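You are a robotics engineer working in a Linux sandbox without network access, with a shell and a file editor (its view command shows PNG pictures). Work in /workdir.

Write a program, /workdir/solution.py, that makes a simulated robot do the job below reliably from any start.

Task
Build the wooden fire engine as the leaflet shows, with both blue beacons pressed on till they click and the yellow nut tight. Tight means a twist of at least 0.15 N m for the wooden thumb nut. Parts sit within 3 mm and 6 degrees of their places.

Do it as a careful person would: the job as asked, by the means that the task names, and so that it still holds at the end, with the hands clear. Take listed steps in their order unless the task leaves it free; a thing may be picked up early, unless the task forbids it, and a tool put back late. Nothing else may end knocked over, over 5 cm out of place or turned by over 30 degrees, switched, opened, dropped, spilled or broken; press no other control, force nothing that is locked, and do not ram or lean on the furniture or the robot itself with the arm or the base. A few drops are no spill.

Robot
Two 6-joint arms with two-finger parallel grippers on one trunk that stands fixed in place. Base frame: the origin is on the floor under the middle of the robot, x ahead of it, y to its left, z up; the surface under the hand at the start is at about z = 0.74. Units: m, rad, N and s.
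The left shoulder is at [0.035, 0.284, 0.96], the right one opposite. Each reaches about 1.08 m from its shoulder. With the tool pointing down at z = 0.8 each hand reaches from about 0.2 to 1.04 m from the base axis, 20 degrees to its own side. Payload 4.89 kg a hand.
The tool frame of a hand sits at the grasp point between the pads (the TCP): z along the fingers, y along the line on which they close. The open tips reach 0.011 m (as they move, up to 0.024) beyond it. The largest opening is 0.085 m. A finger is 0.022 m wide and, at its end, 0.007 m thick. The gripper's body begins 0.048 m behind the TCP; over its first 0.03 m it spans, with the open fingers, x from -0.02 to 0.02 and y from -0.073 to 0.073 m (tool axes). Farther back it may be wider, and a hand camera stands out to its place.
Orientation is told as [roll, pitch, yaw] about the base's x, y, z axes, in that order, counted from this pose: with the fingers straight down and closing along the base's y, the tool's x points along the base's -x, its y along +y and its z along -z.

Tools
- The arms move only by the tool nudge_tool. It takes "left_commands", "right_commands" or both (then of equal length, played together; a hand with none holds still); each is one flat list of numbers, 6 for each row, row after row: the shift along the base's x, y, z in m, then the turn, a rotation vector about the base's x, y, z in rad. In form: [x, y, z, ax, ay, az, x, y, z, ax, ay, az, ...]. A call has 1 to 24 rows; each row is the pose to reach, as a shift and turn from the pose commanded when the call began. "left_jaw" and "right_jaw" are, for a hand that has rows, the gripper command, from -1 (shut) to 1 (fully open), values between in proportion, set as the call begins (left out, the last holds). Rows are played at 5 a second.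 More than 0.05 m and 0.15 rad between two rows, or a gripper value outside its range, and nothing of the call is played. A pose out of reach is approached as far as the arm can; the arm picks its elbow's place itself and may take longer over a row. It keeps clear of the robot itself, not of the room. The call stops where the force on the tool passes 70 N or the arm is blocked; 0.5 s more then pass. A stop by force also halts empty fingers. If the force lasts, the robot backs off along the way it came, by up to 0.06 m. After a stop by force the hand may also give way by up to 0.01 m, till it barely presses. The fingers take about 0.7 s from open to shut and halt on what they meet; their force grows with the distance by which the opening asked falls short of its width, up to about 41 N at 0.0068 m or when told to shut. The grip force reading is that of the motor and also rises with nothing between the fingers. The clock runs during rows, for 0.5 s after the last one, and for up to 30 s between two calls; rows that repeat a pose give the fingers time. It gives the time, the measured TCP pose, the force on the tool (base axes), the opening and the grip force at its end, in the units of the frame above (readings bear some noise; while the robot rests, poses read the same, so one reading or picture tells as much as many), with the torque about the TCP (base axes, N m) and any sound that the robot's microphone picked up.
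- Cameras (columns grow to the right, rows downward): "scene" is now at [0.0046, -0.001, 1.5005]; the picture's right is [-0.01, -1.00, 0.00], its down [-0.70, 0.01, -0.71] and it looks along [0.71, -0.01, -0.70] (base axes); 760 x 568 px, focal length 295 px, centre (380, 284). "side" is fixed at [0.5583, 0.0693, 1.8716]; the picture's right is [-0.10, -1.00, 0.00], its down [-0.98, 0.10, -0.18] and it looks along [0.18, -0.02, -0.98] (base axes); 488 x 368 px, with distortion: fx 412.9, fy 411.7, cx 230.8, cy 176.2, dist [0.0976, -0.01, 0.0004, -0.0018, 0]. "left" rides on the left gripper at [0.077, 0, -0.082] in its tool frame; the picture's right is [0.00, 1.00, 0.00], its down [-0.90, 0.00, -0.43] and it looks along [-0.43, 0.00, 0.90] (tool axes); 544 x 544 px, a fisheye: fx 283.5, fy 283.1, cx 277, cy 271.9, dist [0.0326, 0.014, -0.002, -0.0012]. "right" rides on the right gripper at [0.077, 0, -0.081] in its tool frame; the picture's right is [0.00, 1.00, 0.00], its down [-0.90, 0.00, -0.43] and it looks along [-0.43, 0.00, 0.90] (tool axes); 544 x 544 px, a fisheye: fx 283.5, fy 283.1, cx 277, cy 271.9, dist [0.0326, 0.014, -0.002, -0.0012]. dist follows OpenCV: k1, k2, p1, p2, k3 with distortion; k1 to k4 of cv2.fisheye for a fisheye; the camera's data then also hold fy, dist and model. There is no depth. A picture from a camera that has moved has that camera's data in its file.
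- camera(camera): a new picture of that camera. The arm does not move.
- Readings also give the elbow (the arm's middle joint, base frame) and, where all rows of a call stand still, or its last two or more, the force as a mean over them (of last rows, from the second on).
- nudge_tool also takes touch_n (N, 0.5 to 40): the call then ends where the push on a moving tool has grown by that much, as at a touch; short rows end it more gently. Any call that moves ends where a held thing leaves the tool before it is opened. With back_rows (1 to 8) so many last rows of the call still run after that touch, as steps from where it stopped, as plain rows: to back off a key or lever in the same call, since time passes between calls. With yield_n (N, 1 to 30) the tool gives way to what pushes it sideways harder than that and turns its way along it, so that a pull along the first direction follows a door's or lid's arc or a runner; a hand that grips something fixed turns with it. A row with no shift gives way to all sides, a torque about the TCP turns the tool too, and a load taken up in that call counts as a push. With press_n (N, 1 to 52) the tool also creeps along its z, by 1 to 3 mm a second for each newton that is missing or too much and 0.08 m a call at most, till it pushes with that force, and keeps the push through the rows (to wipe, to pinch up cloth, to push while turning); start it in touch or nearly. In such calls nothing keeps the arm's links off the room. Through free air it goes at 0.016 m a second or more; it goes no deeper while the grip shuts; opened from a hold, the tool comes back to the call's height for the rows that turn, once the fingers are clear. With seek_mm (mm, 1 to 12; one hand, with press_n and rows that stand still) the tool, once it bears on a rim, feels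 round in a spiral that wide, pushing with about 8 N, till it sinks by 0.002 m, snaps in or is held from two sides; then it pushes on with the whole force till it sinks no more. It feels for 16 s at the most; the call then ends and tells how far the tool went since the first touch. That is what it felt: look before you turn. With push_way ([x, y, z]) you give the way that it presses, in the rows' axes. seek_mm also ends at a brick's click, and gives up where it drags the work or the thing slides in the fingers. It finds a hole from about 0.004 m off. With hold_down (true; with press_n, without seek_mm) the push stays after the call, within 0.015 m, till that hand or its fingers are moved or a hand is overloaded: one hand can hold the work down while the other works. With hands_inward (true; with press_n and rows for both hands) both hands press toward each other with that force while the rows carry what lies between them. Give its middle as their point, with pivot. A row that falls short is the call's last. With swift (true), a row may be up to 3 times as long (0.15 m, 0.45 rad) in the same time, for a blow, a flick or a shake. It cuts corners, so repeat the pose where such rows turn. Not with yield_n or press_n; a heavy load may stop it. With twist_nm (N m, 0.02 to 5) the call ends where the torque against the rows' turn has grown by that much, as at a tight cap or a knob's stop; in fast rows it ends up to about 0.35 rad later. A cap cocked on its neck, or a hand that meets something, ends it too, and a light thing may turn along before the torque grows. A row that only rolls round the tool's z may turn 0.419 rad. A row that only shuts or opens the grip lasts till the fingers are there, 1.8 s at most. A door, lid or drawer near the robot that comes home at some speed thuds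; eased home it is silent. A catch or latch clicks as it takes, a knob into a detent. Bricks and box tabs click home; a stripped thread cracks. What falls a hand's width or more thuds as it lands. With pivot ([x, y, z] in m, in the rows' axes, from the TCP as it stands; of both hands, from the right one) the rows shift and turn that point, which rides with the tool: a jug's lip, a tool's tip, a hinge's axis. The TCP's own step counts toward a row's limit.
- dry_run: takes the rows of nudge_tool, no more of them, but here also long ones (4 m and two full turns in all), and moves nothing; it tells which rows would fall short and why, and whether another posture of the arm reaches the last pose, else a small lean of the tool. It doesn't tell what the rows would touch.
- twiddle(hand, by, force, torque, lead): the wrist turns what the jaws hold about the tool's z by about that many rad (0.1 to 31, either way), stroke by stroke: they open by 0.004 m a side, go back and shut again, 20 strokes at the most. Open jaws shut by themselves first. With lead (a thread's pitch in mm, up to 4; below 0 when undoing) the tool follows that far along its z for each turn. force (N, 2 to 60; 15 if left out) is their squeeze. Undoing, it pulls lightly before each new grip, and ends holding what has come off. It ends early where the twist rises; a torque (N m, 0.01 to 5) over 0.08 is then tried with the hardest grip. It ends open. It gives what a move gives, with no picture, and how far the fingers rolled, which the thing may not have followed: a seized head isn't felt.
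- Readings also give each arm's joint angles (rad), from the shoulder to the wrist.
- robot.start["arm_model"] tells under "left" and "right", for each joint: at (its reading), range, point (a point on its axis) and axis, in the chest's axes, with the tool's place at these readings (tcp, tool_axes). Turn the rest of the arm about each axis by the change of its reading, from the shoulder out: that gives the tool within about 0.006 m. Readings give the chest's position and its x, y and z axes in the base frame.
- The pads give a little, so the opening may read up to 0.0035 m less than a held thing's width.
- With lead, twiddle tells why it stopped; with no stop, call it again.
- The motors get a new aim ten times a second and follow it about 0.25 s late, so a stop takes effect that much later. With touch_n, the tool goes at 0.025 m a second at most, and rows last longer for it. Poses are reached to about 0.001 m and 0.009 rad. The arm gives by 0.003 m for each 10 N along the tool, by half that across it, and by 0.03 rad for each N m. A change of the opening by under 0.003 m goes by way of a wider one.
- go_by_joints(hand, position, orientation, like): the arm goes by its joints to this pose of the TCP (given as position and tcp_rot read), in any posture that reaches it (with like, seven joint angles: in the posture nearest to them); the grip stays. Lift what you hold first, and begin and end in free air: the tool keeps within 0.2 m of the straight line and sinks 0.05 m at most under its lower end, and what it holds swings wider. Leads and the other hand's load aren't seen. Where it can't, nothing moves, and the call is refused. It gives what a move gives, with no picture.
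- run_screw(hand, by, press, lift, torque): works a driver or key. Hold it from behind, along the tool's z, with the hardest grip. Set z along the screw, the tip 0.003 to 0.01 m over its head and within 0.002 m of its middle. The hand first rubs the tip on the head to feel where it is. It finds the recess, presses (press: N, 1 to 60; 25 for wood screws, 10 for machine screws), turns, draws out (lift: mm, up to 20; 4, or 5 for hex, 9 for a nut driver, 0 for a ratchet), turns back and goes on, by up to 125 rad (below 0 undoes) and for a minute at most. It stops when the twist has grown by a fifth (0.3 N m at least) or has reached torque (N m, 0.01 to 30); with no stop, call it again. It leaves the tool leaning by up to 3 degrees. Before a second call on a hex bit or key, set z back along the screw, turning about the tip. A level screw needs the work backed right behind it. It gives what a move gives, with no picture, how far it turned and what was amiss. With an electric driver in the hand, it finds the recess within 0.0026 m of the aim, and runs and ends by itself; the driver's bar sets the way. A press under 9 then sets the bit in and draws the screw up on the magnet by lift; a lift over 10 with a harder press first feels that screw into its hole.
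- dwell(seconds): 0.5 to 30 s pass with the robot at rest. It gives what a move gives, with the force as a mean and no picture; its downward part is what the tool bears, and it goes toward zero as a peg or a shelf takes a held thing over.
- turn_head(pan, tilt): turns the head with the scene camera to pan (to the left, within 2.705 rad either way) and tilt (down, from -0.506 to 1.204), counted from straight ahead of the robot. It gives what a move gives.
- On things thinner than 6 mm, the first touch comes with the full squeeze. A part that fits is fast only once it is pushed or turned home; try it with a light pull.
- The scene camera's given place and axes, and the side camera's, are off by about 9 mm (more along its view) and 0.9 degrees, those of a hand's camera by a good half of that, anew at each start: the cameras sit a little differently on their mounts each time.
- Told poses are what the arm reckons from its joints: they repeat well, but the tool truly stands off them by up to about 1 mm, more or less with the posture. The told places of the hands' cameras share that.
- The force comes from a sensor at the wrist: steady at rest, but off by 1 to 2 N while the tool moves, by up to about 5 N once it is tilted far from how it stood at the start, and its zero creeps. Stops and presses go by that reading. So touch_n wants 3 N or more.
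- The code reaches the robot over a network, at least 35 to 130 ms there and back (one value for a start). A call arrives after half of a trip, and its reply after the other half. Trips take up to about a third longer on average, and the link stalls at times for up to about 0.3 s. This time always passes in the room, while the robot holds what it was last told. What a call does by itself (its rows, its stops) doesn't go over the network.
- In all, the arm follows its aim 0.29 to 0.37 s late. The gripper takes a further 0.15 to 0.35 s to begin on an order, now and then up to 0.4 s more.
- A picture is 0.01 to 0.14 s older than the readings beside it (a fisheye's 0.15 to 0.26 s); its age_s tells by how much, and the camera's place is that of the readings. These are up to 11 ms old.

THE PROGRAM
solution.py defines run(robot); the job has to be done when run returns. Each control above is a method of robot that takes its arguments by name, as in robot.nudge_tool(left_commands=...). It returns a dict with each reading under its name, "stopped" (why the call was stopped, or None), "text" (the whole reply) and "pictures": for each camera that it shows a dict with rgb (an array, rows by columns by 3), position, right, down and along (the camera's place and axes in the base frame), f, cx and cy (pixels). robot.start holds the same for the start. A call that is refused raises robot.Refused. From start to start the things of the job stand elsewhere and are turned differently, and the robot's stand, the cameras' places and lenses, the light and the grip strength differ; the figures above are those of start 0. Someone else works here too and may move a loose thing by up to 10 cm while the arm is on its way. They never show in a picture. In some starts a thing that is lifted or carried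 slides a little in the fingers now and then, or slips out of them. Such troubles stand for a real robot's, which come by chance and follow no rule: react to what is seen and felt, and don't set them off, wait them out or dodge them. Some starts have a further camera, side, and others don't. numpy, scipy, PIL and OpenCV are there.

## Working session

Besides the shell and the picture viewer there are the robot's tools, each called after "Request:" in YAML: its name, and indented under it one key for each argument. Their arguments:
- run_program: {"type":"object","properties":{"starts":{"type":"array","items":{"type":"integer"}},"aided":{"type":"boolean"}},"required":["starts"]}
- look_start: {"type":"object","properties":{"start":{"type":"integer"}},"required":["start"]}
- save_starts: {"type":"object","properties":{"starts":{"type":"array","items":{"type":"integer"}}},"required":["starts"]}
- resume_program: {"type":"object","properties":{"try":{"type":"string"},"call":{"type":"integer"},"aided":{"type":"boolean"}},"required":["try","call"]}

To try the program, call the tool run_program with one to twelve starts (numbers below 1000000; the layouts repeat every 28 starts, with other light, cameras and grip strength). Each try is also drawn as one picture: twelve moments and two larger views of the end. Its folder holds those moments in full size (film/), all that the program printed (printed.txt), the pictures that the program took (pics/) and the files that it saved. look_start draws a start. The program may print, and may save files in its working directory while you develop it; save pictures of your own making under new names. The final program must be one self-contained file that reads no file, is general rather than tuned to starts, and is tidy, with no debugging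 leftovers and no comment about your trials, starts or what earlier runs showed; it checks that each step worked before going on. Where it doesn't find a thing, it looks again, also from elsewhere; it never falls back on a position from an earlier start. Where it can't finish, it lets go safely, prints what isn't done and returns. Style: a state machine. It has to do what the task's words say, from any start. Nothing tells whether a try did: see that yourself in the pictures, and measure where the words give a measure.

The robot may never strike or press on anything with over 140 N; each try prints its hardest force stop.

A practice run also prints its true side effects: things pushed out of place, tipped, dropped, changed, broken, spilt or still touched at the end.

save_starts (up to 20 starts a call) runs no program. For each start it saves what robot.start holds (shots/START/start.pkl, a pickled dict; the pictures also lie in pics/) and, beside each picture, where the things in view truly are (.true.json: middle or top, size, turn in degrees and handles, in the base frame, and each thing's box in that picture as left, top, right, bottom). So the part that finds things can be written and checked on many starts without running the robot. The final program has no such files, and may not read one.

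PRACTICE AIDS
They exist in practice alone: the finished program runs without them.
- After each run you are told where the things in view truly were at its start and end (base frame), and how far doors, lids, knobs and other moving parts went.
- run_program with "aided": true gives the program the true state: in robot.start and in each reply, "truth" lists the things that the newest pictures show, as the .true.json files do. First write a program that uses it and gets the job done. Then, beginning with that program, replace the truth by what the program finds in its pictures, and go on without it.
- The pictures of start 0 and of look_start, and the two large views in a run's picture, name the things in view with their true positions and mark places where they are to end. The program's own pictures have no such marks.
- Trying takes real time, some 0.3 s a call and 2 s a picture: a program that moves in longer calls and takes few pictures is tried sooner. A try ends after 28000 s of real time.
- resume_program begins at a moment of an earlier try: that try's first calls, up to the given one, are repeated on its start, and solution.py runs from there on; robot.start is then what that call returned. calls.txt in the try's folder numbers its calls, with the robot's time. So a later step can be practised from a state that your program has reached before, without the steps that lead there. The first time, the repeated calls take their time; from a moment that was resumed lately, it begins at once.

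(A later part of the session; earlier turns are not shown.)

```bash
cd /workdir; cat src/a_geometry.py
```

```text
"""Builds the wooden fire engine of the leaflet with two arms.

The hand cameras are calibrated on the spot, and 3-D models of the parts are fitted to the edges in their
pictures. A planner picks a hand and a grasp that reach both the part and its place without touching anything
else. A state machine (class Builder) takes the leaflet's steps in order and checks each by touch and by sight.
"""
import enum
import functools
import itertools
from collections import Counter, namedtuple

import cv2
import numpy as np
from scipy.linalg import block_diag
from scipy.spatial import cKDTree
from scipy.spatial.transform import Rotation

MM = 0.001
TABLE = 0.74
WIDEST = 0.085  # the gripper's largest opening
UP = np.array([0.0, 0.0, 1.0])
HANDS = ("left", "right")
SIDE = {"left": 1, "right": -1}
OTHER = {"left": "right", "right": "left"}


# ---------------------------------------------------------------------------------------------------- poses

def rotation(vector):
    return Rotation.from_rotvec(vector).as_matrix()


def rotvec(matrix):
    return Rotation.from_matrix(matrix).as_rotvec()


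def spin(yaw):
    c, s = np.cos(yaw), np.sin(yaw)
    return np.array([[c, -s, 0.0], [s, c, 0.0], [0.0, 0.0, 1.0]])


def unit(v):
    return v / (np.linalg.norm(v, axis=-1, keepdims=True) + 1e-12)


def wrap(angle, period=2 * np.pi):
    return (angle + period / 2) % period - period / 2


def boxed(points, low, high):
    """Those of the points that lie between two corners."""
    for axis in (1, 0, 2):
        points = points.compress((points[:, axis] > low[axis]) & (points[:, axis] < high[axis]), 0)
    return points


def ramp(value, low, high):
    return np.clip((value - low) / (high - low), 0, 1)


class Pose:
    """A rigid motion: the turn R, then the shift p."""

    def __init__(self, p=(0, 0, 0), R=None):
        self.p = np.array(p, float)
        self.R = np.eye(3) if R is None else R

    def __matmul__(self, other):
        return Pose(self.R @ other.p + self.p, self.R @ other.R)

    def __call__(self, points):
        return points @ self.R.T + self.p

    def inverse(self):
        return Pose(-self.R.T @ self.p, self.R.T)

    def shifted(self, shift):
        return Pose(self.p + shift, self.R)

    def raised(self, height):
        return self.shifted(UP * height)

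    def nudged(self, step):
        """Shifted by step[:3] and turned about its own origin by step[3:]."""
        return Pose(self.p + step[:3], rotation(step[3:]) @ self.R)

    def swung(self, angle, point):
        """Turned about the vertical through the point."""
        return Pose(point + spin(angle) @ (self.p - point), spin(angle) @ self.R)

    def step_to(self, other):
        return np.r_[other.p - self.p, rotvec(other.R @ self.R.T)]

    @property
    def yaw(self):
        return np.arctan2(self.R[1, 0], self.R[0, 0])

    @property
    def tilt(self):
        return np.arccos(np.clip(self.R[2, 2], -1, 1))


# --------------------------------------------------------------------------------------------------- solids

class Solids:
    """A set of boxes and cylinders (round about their own z), for sight lines and clearances."""

    def __init__(self, centre=(), axes=(), half=(), is_round=()):
        self.centre = np.reshape(centre, (-1, 3))
        self.axes = np.reshape(axes, (-1, 3, 3))
        self.half = np.reshape(half, (-1, 3))
        self.is_round = np.array(is_round, bool)

    @staticmethod
    def box(low, high, axes=None, is_round=False):
        """One solid from its corners in mm, which count along the given axes."""
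        low, high = np.minimum(low, high) * MM, np.maximum(low, high) * MM
        axes = np.eye(3) if axes is None else axes
        return Solids(axes @ (low + high) / 2, axes, (high - low) / 2, [is_round])

    @staticmethod
    def join(groups):
        groups = [Solids(), *groups]
        return Solids(*(np.concatenate([getattr(g, key) for g in groups])
                        for key in ("centre", "axes", "half", "is_round")))

    def at(self, pose):
        return Solids(pose(self.centre), pose.R @ self.axes, self.half, self.is_round)

    def grown(self, margin):
        return Solids(self.centre, self.axes, self.half + margin, self.is_round)

    def some(self, keep):
        return Solids(self.centre[keep], self.axes[keep], self.half[keep], self.is_round[keep])

    def local(self, points):
        """The points in the axes of each solid, as (solid, axis, point)."""
        axes = self.axes.transpose(0, 2, 1)
        return axes @ points.T - axes @ self.centre[:, :, None]

    def distances(self, points):
        """Signed distances, as (solid, point)."""
        q = np.abs(self.local(points))
        q[self.is_round, 0] = np.hypot(q[self.is_round, 0], q[self.is_round, 1])
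        q[self.is_round, 1] = 0
        q -= self.half[:, :, None]
        return np.sqrt((np.maximum(q, 0) ** 2).sum(1)) + np.minimum(q.max(1), 0)

    def bounds(self):
        """The lowest and the highest corner of a box along the frame's axes that holds them all."""
        spans = np.abs(self.axes * self.half[:, None])
        spans = np.where(self.is_round[:, None], np.hypot(spans[..., 0], spans[..., 1]) + spans[..., 2], spans.sum(2))
        return (self.centre - spans).min(0), (self.centre + spans).max(0)

    def gap(self, points, enough):
        """The least distance to any of the points, or enough if it is more."""
        low, high = self.bounds()
        return self.distances(boxed(points, low - enough, high + enough)).min(initial=enough)

    def surface(self, spacing):
        """Points all over the solids' faces and edges."""
        points = []
        for centre, axes, half, is_round in zip(self.centre, self.axes, self.half, self.is_round):
            q = np.stack(np.meshgrid(*(np.linspace(-1, 1, int(2 * h / spacing) + 2) for h in half)), -1).reshape(-1, 3)
            q = q[np.abs(q).max(1) > 0.999]
            if is_round:
                q[:, :2] = unit(q[:, :2]) * np.abs(q[:, :2]).max(1, keepdims=True)
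            points.append(centre + q * half @ axes.T)
        return np.vstack(points)

    def hide(self, points, eye):
        """Which of the points can't be seen from the eye."""
        if not len(points):
            return np.zeros(0, bool)
        middle = points.mean(0)
        line = eye - middle
        along = np.clip((self.centre - middle) @ line / (line @ line), 0, 1)
        aside = np.linalg.norm(self.centre - middle - along[:, None] * line, axis=1)
        near = self.some(aside < np.linalg.norm(self.half, axis=1) + np.linalg.norm(points - middle, axis=1).max())
        origin = near.local(points)
        way = near.local(eye[None]) - origin + 1e-12
        half = near.half[:, :, None]
        one, two = (-half - origin) / way, (half - origin) / way
        enter, leave = np.minimum(one, two).max(1), np.maximum(one, two).min(1)
        r = near.is_round
        o, w = origin[r, :2], way[r, :2]
        a, b, c = (w * w).sum(1), (o * w).sum(1), (o * o).sum(1) - half[r, 0] ** 2
        root = np.sqrt(np.maximum(b * b - a * c, 0))
        enter[r], leave[r] = np.maximum(enter[r], (-b - root) / a), np.minimum(leave[r], (-b + root) / a)
        return (np.maximum(enter, 0) < np.minimum(leave, 1)).any(0)


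def tip_reach(width):
    """How far the finger tips stand beyond the TCP at an opening; they swing on links."""
    return np.sqrt(0.05715 ** 2 - (width / 2 - 0.0054) ** 2) - 0.0325


@functools.lru_cache(maxsize=256)
def gripper_solids(width):
    """The gripper with its camera and wrist, in the tool frame."""
    h, tip = width / 2 / MM, tip_reach(width) / MM
    solids = [Solids.box((-20, -42, -105), (20, 42, -54)),
              Solids.box((-39, -39, -200), (39, 39, -102), is_round=True),
              Solids.box((-57, -17, -130), (-30, 17, -85)),
              Solids.box((35, -8, -132), (70, 8, -104)),
              Solids.box((63, -15, -122), (102, 15, -85))]
    for s in (1, -1):
        solids += [Solids.box((-11, s * h, tip - 38), (11, s * (h + 7.5), tip)),
                   Solids.box((-7.5, s * (h + 7), tip - 42), (7.5, s * (h + 14), tip - 6)),
                   Solids.box((-19.5, s * (h + 1), tip - 56), (19.5, s * (h + 15), tip - 38)),
                   Solids.box((-19.5, s * (h / 2 + 3), -90), (19.5, s * (h + 12), tip - 54)),
                   Solids.box((-14, s * (h + 10), tip - 62), (14, s * (h + 33), tip - 44)),
                   Solids.box((-14, s * (h + 10), -100), (14, s * (63 + h / 4), tip - 62))]
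    return Solids.join(solids)


EMPTY_HAND = Solids.join([gripper_solids(WIDEST), Solids.box((-20, -50, -55), (20, 50, 25))])  # at any opening


# ---------------------------------------------------------------------------------------- models of the parts

SHARP, SMOOTH, HOLLOW = 0, 1, 2
COLOURS = ("red", "wood", "yellow", "blue", "white", "grey", "black")


class Shape:
    """A part's solids, edges and coloured skin. It is drawn in mm, from the middle of its underside.

    turns: in how many ways it looks the same about its z (0: in any).
    """

    def __init__(self, name, size, turns):
        self.name, self.size, self.turns = name, np.array(size) * MM, turns
        self.solids = Solids()
        self.edges = np.zeros((0, 14))  # point, tangent, the two faces' normals, kind, feature
        self.limbs = np.zeros((0, 9))   # point on the axis, axis, radius, slope, feature
        self.skin = np.zeros((0, 7))    # point, normal, colour
        self.marks = []                 # for each printed side, its lighter and its darker points
        self.spacing = 3.0 if max(size) > 100 else 2.5 if max(size) > 62 else 1.8
        self.features = itertools.count()

    def _stations(self, length, spacing):
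        count = max(1, int(round(length / spacing)))
        return ((np.arange(count) + 0.5) / count)[:, None]

    def add(self, table, points, *columns):
        rows = np.hstack([points * MM] + [np.broadcast_to(c, (len(points), np.shape(c)[-1])) for c in columns])
        setattr(self, table, np.vstack([getattr(self, table), rows]))

    def line(self, a, b, one, two):
        points = a + (b - a) * self._stations(np.linalg.norm(b - a), self.spacing)
        self.add("edges", points, unit(b - a), one, two, [SHARP, next(self.features)])

    def prism(self, corners, z0, z1, colour):
        corners = np.c_[corners, np.zeros(len(corners))]
        paint = [COLOURS.index(colour)]
        low, span = corners.min(0), np.ptp(corners, axis=0)
        face = np.array([low + span * (u, v, 0) for u in self._stations(span[0], 2 * self.spacing)[:, 0]
                         for v in self._stations(span[1], 2 * self.spacing)[:, 0]])
        for a, b, c in zip(corners, np.roll(corners, -1, 0), np.roll(corners, -2, 0)):
            out = unit(np.cross(b - a, UP))
            self.line(a + UP * z1, b + UP * z1, out, UP)
            self.line(a + UP * z0, b + UP * z0, out, -UP)
            self.line(b + UP * z0, b + UP * z1, out, unit(np.cross(c - b, UP)))
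            face = face[(face - a) @ out < -1]
            for z in z0 + (z1 - z0) * self._stations(z1 - z0, 8):
                self.add("skin", a + UP * z + (b - a) * self._stations(np.linalg.norm(b - a), 8), out, paint)
        self.add("skin", face + UP * z1, UP, paint)
        self.add("skin", face + UP * z0, -UP, paint)
        return self

    def block(self, low, high, colour):
        self.solids = Solids.join([self.solids, Solids.box(low, high)])
        corners = [(low[0], low[1]), (high[0], low[1]), (high[0], high[1]), (low[0], high[1])]
        return self.prism(corners, low[2], high[2], colour)

    def slab(self, colour):
        x, y, z = self.size / MM
        return self.block((-x / 2, -y / 2, 0), (x / 2, y / 2, z), colour)

    def _ring(self, radius, spacing, axes):
        angle = 2 * np.pi * self._stations(max(2 * np.pi * radius, 12 * spacing), spacing)
        return np.cos(angle) * axes[:, 0] + np.sin(angle) * axes[:, 1]

    def _rims(self, profile, origin, axes, painted=()):
        """The circles at the corners of a profile of (radius, height) that has the wood on its left.

        At the painted ones the colour changes, so they show however blunt they are.
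        """
        axis = axes[:, 2]
        for before, (r, z), after in zip(profile, profile[1:], profile[2:]):
            a, b = unit(np.subtract((r, z), before)), unit(np.subtract(after, (r, z)))
            kind = SHARP if z in painted else HOLLOW if a[0] * b[1] < a[1] * b[0] else SMOOTH if a @ b > 0.3 else SHARP
            if kind == HOLLOW and a @ b > 0.3:
                continue
            out = self._ring(r, 0.7 * self.spacing, axes)
            self.add("edges", origin + r * out + z * axis, np.cross(axis, out),
                     a[1] * out - a[0] * axis, b[1] * out - b[0] * axis, [kind, next(self.features)])

    def turned(self, profile, colours, origin=(0, 0, 0), axes=np.eye(3), painted=()):
        """A turned piece, from its profile of (radius, height), bottom to top, with one colour a stretch."""
        origin, axis = np.array(origin, float), axes[:, 2]
        self._rims(profile, origin, axes, painted)
        for (r0, z0), (r1, z1), colour in zip(profile, profile[1:], itertools.cycle(colours.split())):
            length = np.hypot(r1 - r0, z1 - z0)
            if z1 > z0:
                t = self._stations(length, self.spacing)
                self.add("limbs", origin + (z0 + t * (z1 - z0)) * axis, axis, (r0 + t * (r1 - r0)) * MM,
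                         [(r1 - r0) / (z1 - z0), next(self.features)])
                r, foot = min(r0, r1), origin @ axes
                self.solids = Solids.join([self.solids, Solids.box(foot + (-r, -r, z0), foot + (r, r, z1), axes, True)])
            for t in self._stations(length, 2 * self.spacing)[:, 0] if length > 2 and colour != "-" else ():
                r, z = r0 + t * (r1 - r0), z0 + t * (z1 - z0)
                out = self._ring(r, 2 * self.spacing, axes)
                self.add("skin", origin + r * out + z * axis, ((z1 - z0) * out - (r1 - r0) * axis) / length,
                         [COLOURS.index(colour)])
        return self

    def dowel(self, x, y, top, foot):
        self.turned([(5, foot), (4, foot), (4, top - 1.2), (2.8, top), (0, top)], "wood", (x, y, 0))
        self.edges[np.isclose(self.edges[:, 2], (top - 1.2) * MM), 12] = SHARP  # the chamfer catches the light
        return self

    def include(self, other, shift):
        """Takes in another shape at a shift in m."""
        self.solids = Solids.join([self.solids, other.solids.at(Pose(shift))])
        for table in ("edges", "limbs", "skin"):
            rows = getattr(other, table).copy()
            rows[:, :3] += shift
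            if table != "skin":
                rows[:, -1] += 1000 * next(self.features)
            setattr(self, table, np.vstack([getattr(self, table), rows]))
        return self

    def drilled(self, places, radius=4.5, top=None):
        """Holes right through; with top, a recess in the face at that height."""
        z = self.size[2] / MM if top is None else top
        profile = [(radius + 1, z), (radius, z), (radius, 0), (radius + 1, 0)]
        for x, y in places:
            self._rims(profile if top is None else profile[:3], np.array([x, y, 0.0]), np.eye(3))
            self.skin = self.skin[np.hypot(*(self.skin[:, :2] / MM - (x, y)).T) > radius + 1]
        return self

    def printed(self, light, dark):
        """A print on both long sides that tells top from bottom, by places (x, z) that are light and dark in it."""
        self.marks = [np.array([[(x * MM, y, z * MM) for x, z in places] for places in (light, dark)])
                      for y in (self.size[1] / 2, -self.size[1] / 2)]
        return self

    def cloud(self):
        return self.solids.surface(0.007 if self.size.min() < 0.1 else 0.012)

    def outline(self, eye):
        """Points, tangents and feature numbers of the edges that show from the eye, all in the part's frame."""
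        e = self.edges
        sight = unit(eye - e[:, :3])
        one, two = (sight * e[:, 6:9]).sum(1) > 0, (sight * e[:, 9:12]).sum(1) > 0
        e = e[np.select([e[:, 12] == SHARP, e[:, 12] == SMOOTH], [one | two, one ^ two], one & two)]
        points, tangents, features = [e[:, :3]], [e[:, 3:6]], [e[:, 13]]
        centre, axis, radius, slope = self.limbs[:, :3], self.limbs[:, 3:6], self.limbs[:, 6:7], self.limbs[:, 7:8]
        height = ((eye - centre) * axis).sum(1, keepdims=True)
        across = eye - centre - height * axis
        cos = (radius + slope * height) / (np.linalg.norm(across, axis=1, keepdims=True) + 1e-9)
        shows = np.abs(cos[:, 0]) < 0.98
        for s in (1, -1) if shows.any() else ():
            out = cos * unit(across) + s * np.sqrt(np.maximum(1 - cos ** 2, 0)) * np.cross(axis, unit(across))
            points.append((centre + radius * out)[shows])
            tangents.append(unit(axis + slope * out)[shows])
            features.append(self.limbs[shows, 8])
        points, tangents, features = np.vstack(points), np.vstack(tangents), np.concatenate(features)
        seen = ~self.solids.grown(-0.2 * MM).hide(points, eye)
        return points[seen], tangents[seen], features[seen]


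# Places on the chassis in mm: x to its rear, y across, and the height over the table.
BED = 36
CAB_DOWELS = (-92, 16, 121), (-92, -16, 121)
POST, TANK_PEG, LOCKER_PEG = (-46.6, 0, 108), (-10.5, 0, 58), (21.6, 0, 58)
SCREW, REEL_PEG = (57.6, 0, 119), (96, 0, 66)
DRIVER_SEAT, REAR_STAND = (-128, 0, 62), (131, 0, BED)


def chassis_shape():
    shape = Shape("chassis", (307, 94, 121), 1)
    shape.block((-150, -28, 16), (150, 28, BED), "wood").drilled([REAR_STAND[:2]], 11.55, BED)
    shape.block((-157, -30, 18), (-150, 30, 32), "black")
    for tip in (*CAB_DOWELS, POST, TANK_PEG, LOCKER_PEG, SCREW, REEL_PEG):
        shape.dowel(*tip, BED)
    for x, s in itertools.product((-110, 87), (1, -1)):
        shape.turned([(12, -5.7), (20, -5.7), (21.5, -4), (21.5, 4), (20, 5.7), (12, 5.7)], "black", (x, s * 38, 22),
                     rotation([-s * np.pi / 2, 0, 0]))
    return shape


def ladder_shape():
    shape = Shape("ladder", (142, 38, 12), 2)
    for s in (1, -1):
        shape.block((-71, 16 * s - 3, 0), (71, 16 * s + 3, 12), "wood")
        shape.block((52 * s - 10, -13, 0), (52 * s + 10, 13, 12), "wood")
    for x in (-28, -14, 0, 14, 28):
        shape.turned([(2, -13), (2, 13)], "wood", (x, 0, 6), rotation([np.pi / 2, 0, 0]))
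    x, y = np.abs(shape.edges[:, :2].T) / MM
    shape.edges = shape.edges[(np.abs(y - 13) > 0.1) | (np.abs(x - 52) > 10.1)]
    return shape.drilled([(-52, 0), (52, 0)])


def nut_shape():
    shape = Shape("nut", (28, 32.3, 16), 6)
    shape.solids = Solids.join(Solids.box((-14, -8.08, 0), (14, 8.08, 16), spin(k * np.pi / 3)) for k in range(3))
    corners = [spin((k + 0.5) * np.pi / 3)[:2, 0] * 16.17 for k in range(6)]
    return shape.prism(corners, 0, 16, "yellow").drilled([(0, 0)], 4)


def leaflet_shape():
    """The card leans back on its stand. It is drawn from the middle of its lower edge."""
    shape = Shape("leaflet", (190, 420, 258), 1)
    axes = rotation([0, np.radians(30), 0])
    shape.solids = Solids.join([Solids.box((0, -210, 0), (4, 210, 300), axes), Solids.box((0, -210, 0), (192, 210, 4))])
    front, across, rise = -axes[:, 0], axes[:, 1], axes[:, 2]
    shape.line(-210 * across, 210 * across, front, -rise)
    for s in (1, -1):
        shape.line(210 * s * across, 210 * s * across + 180 * rise, front, s * across)
    shape.add("skin", np.outer(np.linspace(-200, 200, 20), across) + 4 * rise, front, [COLOURS.index("white")])
    return shape


LEAFLET = leaflet_shape()
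CARTON = Shape("carton", (150, 200, 100), 2).slab("wood")
CHASSIS = chassis_shape()
CAB = Shape("cab block", (72, 56, 26), 1).slab("red").drilled([(20, 16), (20, -16)]).drilled([(-16, 0)], 11.6)
WALL = Shape("cab wall", (32, 56, 38), 2).slab("white").drilled([(0, 16), (0, -16)])
ROOF = Shape("cab roof", (68, 56, 11), 1).slab("red").drilled([(11, 16), (11, -16)])
TANK = Shape("water tank", (66, 56, 36), 2).slab("red").drilled([(18, 0), (-18, 0)])
TANK.printed([(x, 10.5) for x in range(-27, 28, 6)], [(x, 25.5) for x in range(-27, 28, 6)])
LOCKER = Shape("locker", (66, 56, 36), 2).slab("grey").drilled([(18, 0), (-18, 0)])
LOCKER.printed([(x, 6) for x in (-19, -15, 15, 19)], [(x, 6) for x in (-4.5, -1.5, 1.5, 4.5)])
DECK = Shape("deck board", (134, 56, 10), 2).slab("wood").drilled([(52, 0), (-52, 0)])
REST = Shape("ladder rest", (22, 44, 14), 2).slab("white").drilled([(0, 0)])
RING = Shape("turntable ring", (38, 38, 14), 0).turned([(0, 0), (19, 0), (19, 14), (0, 14)], "black").drilled([(0, 0)])
LADDER = ladder_shape()
NUT = nut_shape()
REEL = Shape("hose reel", (34, 34, 26), 0).turned(
    [(0, 0), (17, 0), (17, 3), (15, 3), (15, 23), (17, 23), (17, 26), (0, 26)], "red red - - - red red").drilled([(0, 0)])
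BEACON = Shape("beacon", (18, 18, 21), 0).turned([(0, 0), (8.6, 0), (8.6, 17), (4, 21), (0, 21)], "blue")
FIGURE = Shape("firefighter", (21.5, 21.5, 61), 0).turned(
    [(0, 0), (9.7, 0), (10.5, 0.8), (10.5, 24.5), (10.5, 29.2), (10.5, 33), (7, 37), (9, 39), (9, 50), (11, 50),
     (11, 51.2), (8.5, 55), (7.5, 58), (4, 61), (0, 61)],
    "black - black yellow black - - wood - - yellow yellow yellow yellow", painted=(24.5, 29.2))


class Step:
    """A step of the leaflet: a part, its seat on the chassis, and the tips of its dowels or the rim of its recess.

    perch: how high over its seat the part comes to rest by itself.
    """

    def __init__(self, shape, seat, tips, perch=0):
        self.shape, self.seat, self.tips, self.perch = shape, Pose(np.array(seat) * MM), np.array(tips) * MM, perch * MM
        self.entries = self.tips[:, 2] - self.seat.p[2]  # the heights over the seat at which it meets them
        self.guides = Shape("guides", (24, 24, 24), 1)
        for x, y, top in tips:
            if shape is FIGURE:
                self.guides.drilled([(x, y)], 11.6, top)
            else:
                self.guides.dowel(x, y, top, seat[2])


STEPS = (Step(CAB, (-112, 0, BED), CAB_DOWELS),
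         Step(FIGURE, (-128, 0, BED), [DRIVER_SEAT]),
         Step(WALL, (-92, 0, 62), CAB_DOWELS),
         Step(ROOF, (-103, 0, 100), CAB_DOWELS),
         Step(BEACON, (-92, 16, 111), CAB_DOWELS[:1]),
         Step(BEACON, (-92, -16, 111), CAB_DOWELS[1:]),
         Step(TANK, (-28.6, 0, BED), [POST, TANK_PEG]),
         Step(LOCKER, (39.6, 0, BED), [SCREW, LOCKER_PEG]),
         Step(DECK, (5.5, 0, 72), [SCREW, POST]),
         Step(REST, (-46.6, 0, 82), [POST]),
         Step(RING, (57.6, 0, 82), [SCREW]),
         Step(LADDER, (5.5, 0, 96), [SCREW, POST]),
         Step(NUT, (57.6, 0, 108), [SCREW], perch=7),
         Step(REEL, (96, 0, BED), [REEL_PEG]),
         Step(FIGURE, (131, 0, 22), [REAR_STAND]))


@functools.lru_cache(maxsize=None)
def engine_shape(count):
    """The chassis with the parts of so many steps on it."""
    shape = Shape(f"engine after {count} steps", CHASSIS.size / MM, 1).include(CHASSIS, 0 * UP)
    for step in STEPS[:count]:
        shape.include(step.shape, step.seat.p)
    return shape


class Thing:
    """A part and where it is believed to be. A propped one leans on other things or lies on top of them."""

    def __init__(self, shape, pose, propped=False):
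        self.shape, self.pose, self.propped = shape, pose, propped

    @property
    def solids(self):
        return self.shape.solids.at(self.pose)

    @property
    def middle(self):
        return self.pose(UP * self.shape.size[2] / 2)

    @property
    def height(self):
        return np.abs(self.pose.R[2]) @ self.shape.size


UPRIGHT = Pose()


def symmetries(shape):
    count = shape.turns or 24
    return [Pose(R=spin(2 * np.pi * k / count)) for k in range(count)]


@functools.lru_cache(maxsize=None)
def rests(shape):
    """The poses in which a shape can lie on a level plane: upright, fallen on a side, and last upside down."""
    q = np.pi / 2
    falls = [(0, q, 0), (q, 0, 0), (0, -q, 0), (-q, 0, 0)][:{1: 4, 2: 2}.get(shape.turns, 1)]
    fallen = [Thing(shape, Pose(R=rotation(fall))) for fall in (*falls, (np.pi, 0, 0))]
    return [UPRIGHT] + [thing.pose.shifted(UP * thing.height / 2 - thing.middle) for thing in fallen]


def side_rests(shape):
    """The rests on a side that are steady."""
    return [rest for rest in rests(shape)[1:-1] if Thing(shape, rest).height < 4 * shape.size[2]]


def rest_of(thing):
    return max(rests(thing.shape), key=lambda rest: rest.R[2] @ thing.pose.R[2])


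def plainest(shape, pose):
    """Of the poses that look the same as this one, the nearest to one of the shape's rests."""
    turns = symmetries(shape) if shape.turns else [Pose(R=spin(np.arctan2(-pose.R[2, 1], -pose.R[2, 0])))]
    return max((pose @ turn for turn in turns), key=lambda p: rest_of(Thing(shape, p)).R[2] @ p.R[2])


def settled(thing):
    """The thing's pose put level and down on the table, unless it is propped."""
    if thing.propped:
        return thing.pose
    rest = rest_of(thing)
    foot = thing.pose @ rest.inverse()
    return Pose([*foot.p[:2], TABLE], spin(foot.yaw)) @ rest


def solids_of(things):
    return Solids.join(thing.solids for thing in things)
```

```bash
cd /workdir; cat src/b_vision.py src/f_rig.py
```

```text
# --------------------------------------------------------------------------------------------------- vision

Trace = namedtuple("Trace", "points pixels normals gain features")


class View:
    """A picture of a hand camera. mounts holds, for each hand, the camera's pose in the tool frame."""

    def __init__(self, picture, hand, tool, width, mounts):
        self.hand, self.tool, self.mounts = hand, tool, mounts
        self.focal = np.array([picture["f"], picture["fy"]])
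        self.centre = np.array([picture["cx"], picture["cy"]])
        self.dist = picture["dist"]
        self.rgb = np.ascontiguousarray(picture["rgb"])
        solids = gripper_solids(width)
        self.fingers = solids.some(solids.centre[:, 2] > -0.1).at(tool)
        self.slack = Pose()

    @property
    def camera(self):
        return self.tool @ self.mounts[self.hand] @ self.slack

    def project(self, points):
        camera = self.camera
        q = (points - camera.p) @ camera.R
        r = np.hypot(q[..., 0], q[..., 1]) + 1e-12
        angle = np.minimum(np.arctan2(r, q[..., 2]), 1.5)
        a2, k = angle * angle, self.dist
        scale = angle * (1 + a2 * (k[0] + a2 * (k[1] + a2 * (k[2] + a2 * k[3])))) / r
        return q[..., :2] * scale[..., None] * self.focal + self.centre

    def covers(self, pixels, border=6):
        rows, columns = self.rgb.shape[:2]
        u, v = pixels[..., 0], pixels[..., 1]
        in_lens = np.linalg.norm((pixels - self.centre) / self.focal, axis=-1) < 1.08
        return in_lens & (u > border) & (v > border) & (u < columns - border) & (v < rows - border)

    def blockers(self, things, margin=1.5 * MM):
        return Solids.join([self.fingers, solids_of(things)]).grown(margin)

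    def trace(self, thing, blockers):
        """The thing's visible edge points; gain tells the pixels along the normal for each metre of shift."""
        eye = self.camera.p
        points, tangents, features = thing.shape.outline(thing.pose.inverse()(eye))
        points, tangents = thing.pose(points), tangents @ thing.pose.R.T
        keep = self.covers(self.project(points)) & (np.abs((unit(eye - points) * tangents).sum(1)) < 0.97)
        keep[keep] = ~blockers.hide(points[keep], eye)
        points, tangents, features = points[keep], tangents[keep], features[keep]
        pixels, flow = self.flow(points)
        along = unit(np.einsum("nk,nkp->np", tangents, flow))
        normals = np.c_[-along[:, 1], along[:, 0]]
        return Trace(points, pixels, normals, np.einsum("nkp,np->nk", flow, normals), features)

    def flow(self, points):
        """The points' pixels, and how these move with the points."""
        pixels = self.project(points)
        return pixels, (self.project(points[:, None] + 1e-5 * np.eye(3)) - pixels[:, None]) / 1e-5

    def edge_peaks(self, trace, reach):
        """The picture's edges along each normal of a trace: their offsets (pixels) and their merits (0 to 1)."""
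        steps = np.arange(-reach - 1, reach + 1.01, 0.5)
        tangents = np.c_[trace.normals[:, 1], -trace.normals[:, 0]]
        line = trace.pixels[:, None] + steps[:, None] * trace.normals[:, None]
        left, middle, right = (sample(smoothed(self), line + s * tangents[:, None], cv2.INTER_CUBIC)
                               for s in (-1.2, 0, 1.2))
        mean = (left + middle + right) / 3
        slope = np.linalg.norm(mean[:, 2:] - mean[:, :-2], axis=2)
        before, here, after = slope[:, :-2], slope[:, 1:-1], slope[:, 2:]
        sideways = np.linalg.norm(right - left, axis=2)[:, 2:-2] / 2.4
        floor = 3.0 + 0.025 * mean[:, 2:-2].mean(2)
        merit = here ** 2 / (here ** 2 + 4 * sideways ** 2 + floor ** 2)
        merit *= (here > before) & (here >= after) & (merit > 0.15)
        merit *= np.sqrt(here / (cv2.dilate(here, np.ones((1, 13), np.uint8)) + 1e-6))
        offset = steps[2:-2] + np.clip(0.25 * (after - before) / np.maximum(2 * here - before - after, 1e-6), -0.3, 0.3)
        best = np.argsort(-merit, axis=1)[:, :4]
        return np.take_along_axis(offset, best, 1), np.take_along_axis(merit, best, 1)


def sample(image, pixels, how=cv2.INTER_LINEAR):
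    """The image's values at pixels given as (row, column, 2)."""
    return cv2.remap(image, np.ascontiguousarray(pixels, np.float32), None, how, borderMode=cv2.BORDER_REPLICATE)


def smoothed(view):
    return cv2.GaussianBlur(view.rgb.astype(np.float32), (0, 0), 0.7)


def edge_field(image, blur):
    """Two channels that tell the way (as a doubled angle) and the clearness of the edge at each pixel."""
    gx, gy = (cv2.Sobel(image, cv2.CV_32F, k, 1 - k, scale=0.125) for k in (1, 0))
    total = np.ones((1, 3), np.float32)
    xx, yy, xy = (cv2.GaussianBlur(cv2.transform(m, total), (0, 0), 0.7) for m in (gx * gx, gy * gy, gx * gy))
    energy = xx + yy
    norm = np.maximum(energy, cv2.GaussianBlur(energy, (0, 0), 1.5)) + (2.0 + 0.007 * cv2.transform(image, total)) ** 2
    return cv2.GaussianBlur(cv2.merge([(xx - yy) / norm, 2 * xy / norm]), (0, 0), blur)


def view_edges(view):
    return edge_field(smoothed(view), 1.0)


def doubled(normals):
    return np.c_[normals[:, 0] ** 2 - normals[:, 1] ** 2, 2 * normals[:, 0] * normals[:, 1]]


def slide(views, thing, others, span, step, turns=(0.0,), ways=np.eye(3)[:2], axis=UP):
    """The best pose on a grid of shifts along two ways and of turns about an axis, and its score."""
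    grid = np.arange(-round(span / step), round(span / step) + 1) * step
    shifts = np.array(list(itertools.product(grid, grid))) @ ways
    blockers = [view.blockers(others) for view in views]
    best = (-1.0, thing.pose)
    for turn in turns:
        R = rotation(axis * turn)
        trial = Thing(thing.shape, Pose(thing.middle + R @ (thing.pose.p - thing.middle), R @ thing.pose.R))
        score, count = np.zeros(len(shifts)), 20
        for view, blocker in zip(views, blockers):
            trace = view.trace(trial, blocker)
            if len(trace.points):
                some = slice(None, None, 1 + len(trace.points) // 150)
                field = sample(view_edges(view), view.project(trace.points[some] + shifts[:, None]))
                score += (field * doubled(trace.normals[some])).sum((1, 2))
                count += field.shape[1]
        if score.max() / count > best[0]:
            best = (score.max() / count, trial.pose.shifted(shifts[score.argmax()]))
    return best


def crowding(trace):
    """A low weight for the edge points that have another edge so close by that the two blur into one."""
    weight = np.ones(len(trace.points))
    i, j = cKDTree(trace.pixels).query_pairs(5.0, output_type="ndarray").T
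    gap = np.abs(((trace.pixels[i] - trace.pixels[j]) * trace.normals[i]).sum(1))
    close = ((trace.features[i] != trace.features[j]) & (gap > 0.4) & (gap < 3.0)
             & (np.abs((trace.normals[i] * trace.normals[j]).sum(1)) > 0.9))
    weight[i[close]] = weight[j[close]] = 0.15
    return weight


def lever(trace, origin):
    """How the edge points move along their normals when their body shifts, or turns about the origin."""
    return np.c_[trace.gain, np.cross(trace.points - origin, trace.gain)]


def match(offsets, merits, expected, blur):
    """For each edge point, where its edge lies in the picture and how sure that is."""
    weights = merits * np.exp(-0.5 * ((offsets - expected[:, None]) / blur) ** 2)
    total = weights.sum(1)
    return (weights * offsets).sum(1) / (total + 1e-9), total / (total + 0.25)


def stiffness(shift_mm, turn_deg, axes=np.eye(3)):
    """A prior on a pose, from its spreads along and about the given axes."""
    both = np.kron(np.eye(2), axes)
    spread = np.r_[np.ones(3) * shift_mm * MM, np.radians(np.ones(3) * turn_deg)]
    return both @ np.diag(spread ** -2.0) @ both.T


ON_TABLE = stiffness((20, 20, 0.2), (0.04, 0.04, 5))
ANYHOW = stiffness(4, 6)


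def fit(views, thing, others, prior=ON_TABLE, reaches=(4, 2.5), anchor=None):
    """Moves the thing so that its edges fall on those in the pictures."""
    anchor = anchor or thing.pose
    blockers = [view.blockers(others) for view in views]
    for reach in reaches:
        rows = []
        for view, blocker in zip(views, blockers):
            trace = view.trace(thing, blocker)
            if len(trace.points) > 3:
                rows.append((lever(trace, thing.pose.p), *view.edge_peaks(trace, reach), crowding(trace)))
        if not rows:
            return
        J, offsets, merits, trust = (np.concatenate(column) for column in zip(*rows))
        step, pull = np.zeros(6), prior @ thing.pose.step_to(anchor)
        for blur in np.geomspace(reach / 2, 0.6, 6):
            target, weight = match(offsets, merits, J @ step, blur)
            weighted = J.T * weight * trust
            step = np.linalg.solve(weighted @ J + prior, weighted @ target + pull)
        thing.pose = thing.pose.nudged(step)


def adjust(views, things, reaches):
    """Fits the things, the cameras' mounts and the arm's small error at each picture all together."""
    mounts = views[0].mounts
    keys = [*HANDS, *views, *things]
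    slots = {key: np.arange(6) + 6 * k for k, key in enumerate(keys)}
    told, anchors = dict(mounts), [thing.pose for thing in things]
    for reach in reaches:
        priors = [(stiffness(6, 1), (told[hand].inverse() @ mounts[hand]).step_to(Pose())) for hand in HANDS]
        priors += [(stiffness(0.25, 0.04), view.slack.step_to(Pose())) for view in views]
        priors += [(ON_TABLE, thing.pose.step_to(anchor)) for thing, anchor in zip(things, anchors)]
        rows = []
        for view, thing in itertools.product(views, things):
            if np.linalg.norm(thing.pose.p - view.camera.p) > 0.5:
                continue
            trace = view.trace(thing, view.blockers([t for t in things if t is not thing], 2.5 * MM))
            if len(trace.points) > 10:
                seen = -lever(trace, view.camera.p) @ np.kron(np.eye(2), view.camera.R)
                rows.append((np.r_[slots[view.hand], slots[view], slots[thing]],
                             np.c_[seen, seen, lever(trace, thing.pose.p)], *view.edge_peaks(trace, reach),
                             crowding(trace)))
        step = np.zeros(6 * len(keys))
        for blur in np.geomspace(reach / 2, 0.6, 5):
            A = block_diag(*(prior for prior, _ in priors))
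            b = np.concatenate([prior @ way for prior, way in priors])
            for slot, J, offsets, merits, trust in rows:
                target, weight = match(offsets, merits, J @ step[slot], blur)
                weighted = J.T * weight * trust
                A[np.ix_(slot, slot)] += weighted @ J
                b[slot] += weighted @ target
            step = np.linalg.solve(A, b)
        for hand in HANDS:
            mounts[hand] = mounts[hand] @ Pose().nudged(step[slots[hand]])
        for view in views:
            view.slack = view.slack @ Pose().nudged(step[slots[view]])
        for thing in things:
            thing.pose = thing.pose.nudged(step[slots[thing]])


def calibrate(views, chassis):
    """Finds the cameras' mounts from where each picture shows the roughly known chassis."""
    mounts = views[0].mounts
    rows = []
    for view in views:
        if len(view.trace(chassis, view.blockers([])).points) < 200:
            continue
        score, pose = slide([view], chassis, [], 0.024, 0.002, np.radians([-4, -2, 0, 2, 4]))
        seen = Thing(CHASSIS, pose)
        fit([view], seen, [], stiffness(6, (0.7, 0.7, 3)), (6, 4, 2.5))
        trace = view.trace(seen, view.blockers([]))
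        if score > 0.2 and len(trace.points) > 100:
            J = np.zeros((len(trace.points), 18))
            k = 6 * HANDS.index(view.hand)
            J[:, k:k + 6] = -lever(trace, view.camera.p) @ np.kron(np.eye(2), view.camera.R)
            J[:, 12:] = lever(trace, seen.pose.p)
            rows.append((J, J[:, 12:] @ chassis.pose.step_to(seen.pose)))
    weights, step = np.ones(len(rows)), np.zeros(18)
    for _ in range(12 if rows else 0):
        A = block_diag(stiffness(3, 0.3), stiffness(3, 0.3), 30 * ON_TABLE)
        step = np.linalg.solve(A + sum(w * J.T @ J for w, (J, _) in zip(weights, rows)),
                               sum(w * J.T @ d for w, (J, d) in zip(weights, rows)))
        weights = np.array([1 / (1 + np.mean((J @ step - d) ** 2)) for J, d in rows])
    for k, hand in enumerate(HANDS):
        mounts[hand] = mounts[hand] @ Pose().nudged(step[6 * k:6 * k + 6])
    chassis.pose = chassis.pose.nudged(step[12:] * (1, 1, 0, 0, 0, 1))
    adjust(views, [chassis], (4, 2.5))




# ------------------------------------------------------------------------------------------------- the robot

class Rig:
    """The robot's controls and readings, in terms of poses."""

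    def __init__(self, robot):
        self.robot, self.state = robot, robot.start
        self.clicks = 0  # how many beacons have been heard to click on and not to come off
        self.told_mounts = {}
        for hand in HANDS:
            picture = robot.start["pictures"].get(hand) or robot.camera(camera=hand)["pictures"][hand]
            axes = rotation(rotvec(np.c_[picture["right"], picture["down"], picture["along"]]))
            self.told_mounts[hand] = self.tool(hand).inverse() @ Pose(picture["position"], axes)
        self.mounts = dict(self.told_mounts)

    def tool(self, hand):
        turn = Rotation.from_euler("xyz", self.state[hand + "_tcp_rot"]).as_matrix()
        return Pose(self.state[hand + "_position"], turn @ DOWN)

    def width(self, hand):
        return self.state[hand + "_width"]

    def sensor(self, hand):
        return self.tool(hand)(-0.14 * UP)

    def wrench(self, hand):
        """The mean force on the tool, and the torque about the sensor."""
        force, lever_arm = self.state[hand + "_contact_force"], self.tool(hand).p - self.sensor(hand)
        torque = self.state[hand + "_ft_torque"] + np.cross(lever_arm, force)
        return np.r_[self.state.get(hand + "_mean force", force), torque]

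    def contact(self, hand, point, tare):
        """The force at the point and the twist about the vertical that explain the wrench beyond the tare.

        The sensor's torques are far steadier than its forces, and weigh more.
        """
        effects = np.c_[np.eye(4)[:, :3], np.vstack([np.cross(point - self.sensor(hand), np.eye(3)), UP])]
        weights = np.repeat([1, 30], 3)
        found = np.linalg.lstsq((effects * weights).T, (self.wrench(hand) - tare) * weights, rcond=None)[0]
        return found[:3], found[3]

    def listen(self, reply):
        heard = str(reply.get("heard"))
        self.clicks += heard.count("snap") - heard.count("pop")
        return reply

    def play(self, hand, poses, width=None, **options):
        """Runs through the tool poses, and returns why it stopped short or None."""
        if width is not None:
            options[hand + "_jaw"] = float(np.clip(2 * width / WIDEST - 1, -1, 1))
        for k in range(0, len(poses), 24):
            rows = np.array([self.tool(hand).step_to(pose) for pose in poses[k:k + 24]])
            rows[:, :3] = rows[:, :3].round(3)  # the arm takes its aim in whole mm
            self.state = self.listen(self.robot.nudge_tool(**{hand + "_commands": rows.ravel().tolist()}, **options))
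            if self.state["stopped"]:
                break
        return self.state["stopped"]

    def look(self, hand):
        picture = self.listen(self.robot.camera(camera=hand))["pictures"][hand]
        return View(picture, hand, self.tool(hand), self.width(hand), self.mounts)
```

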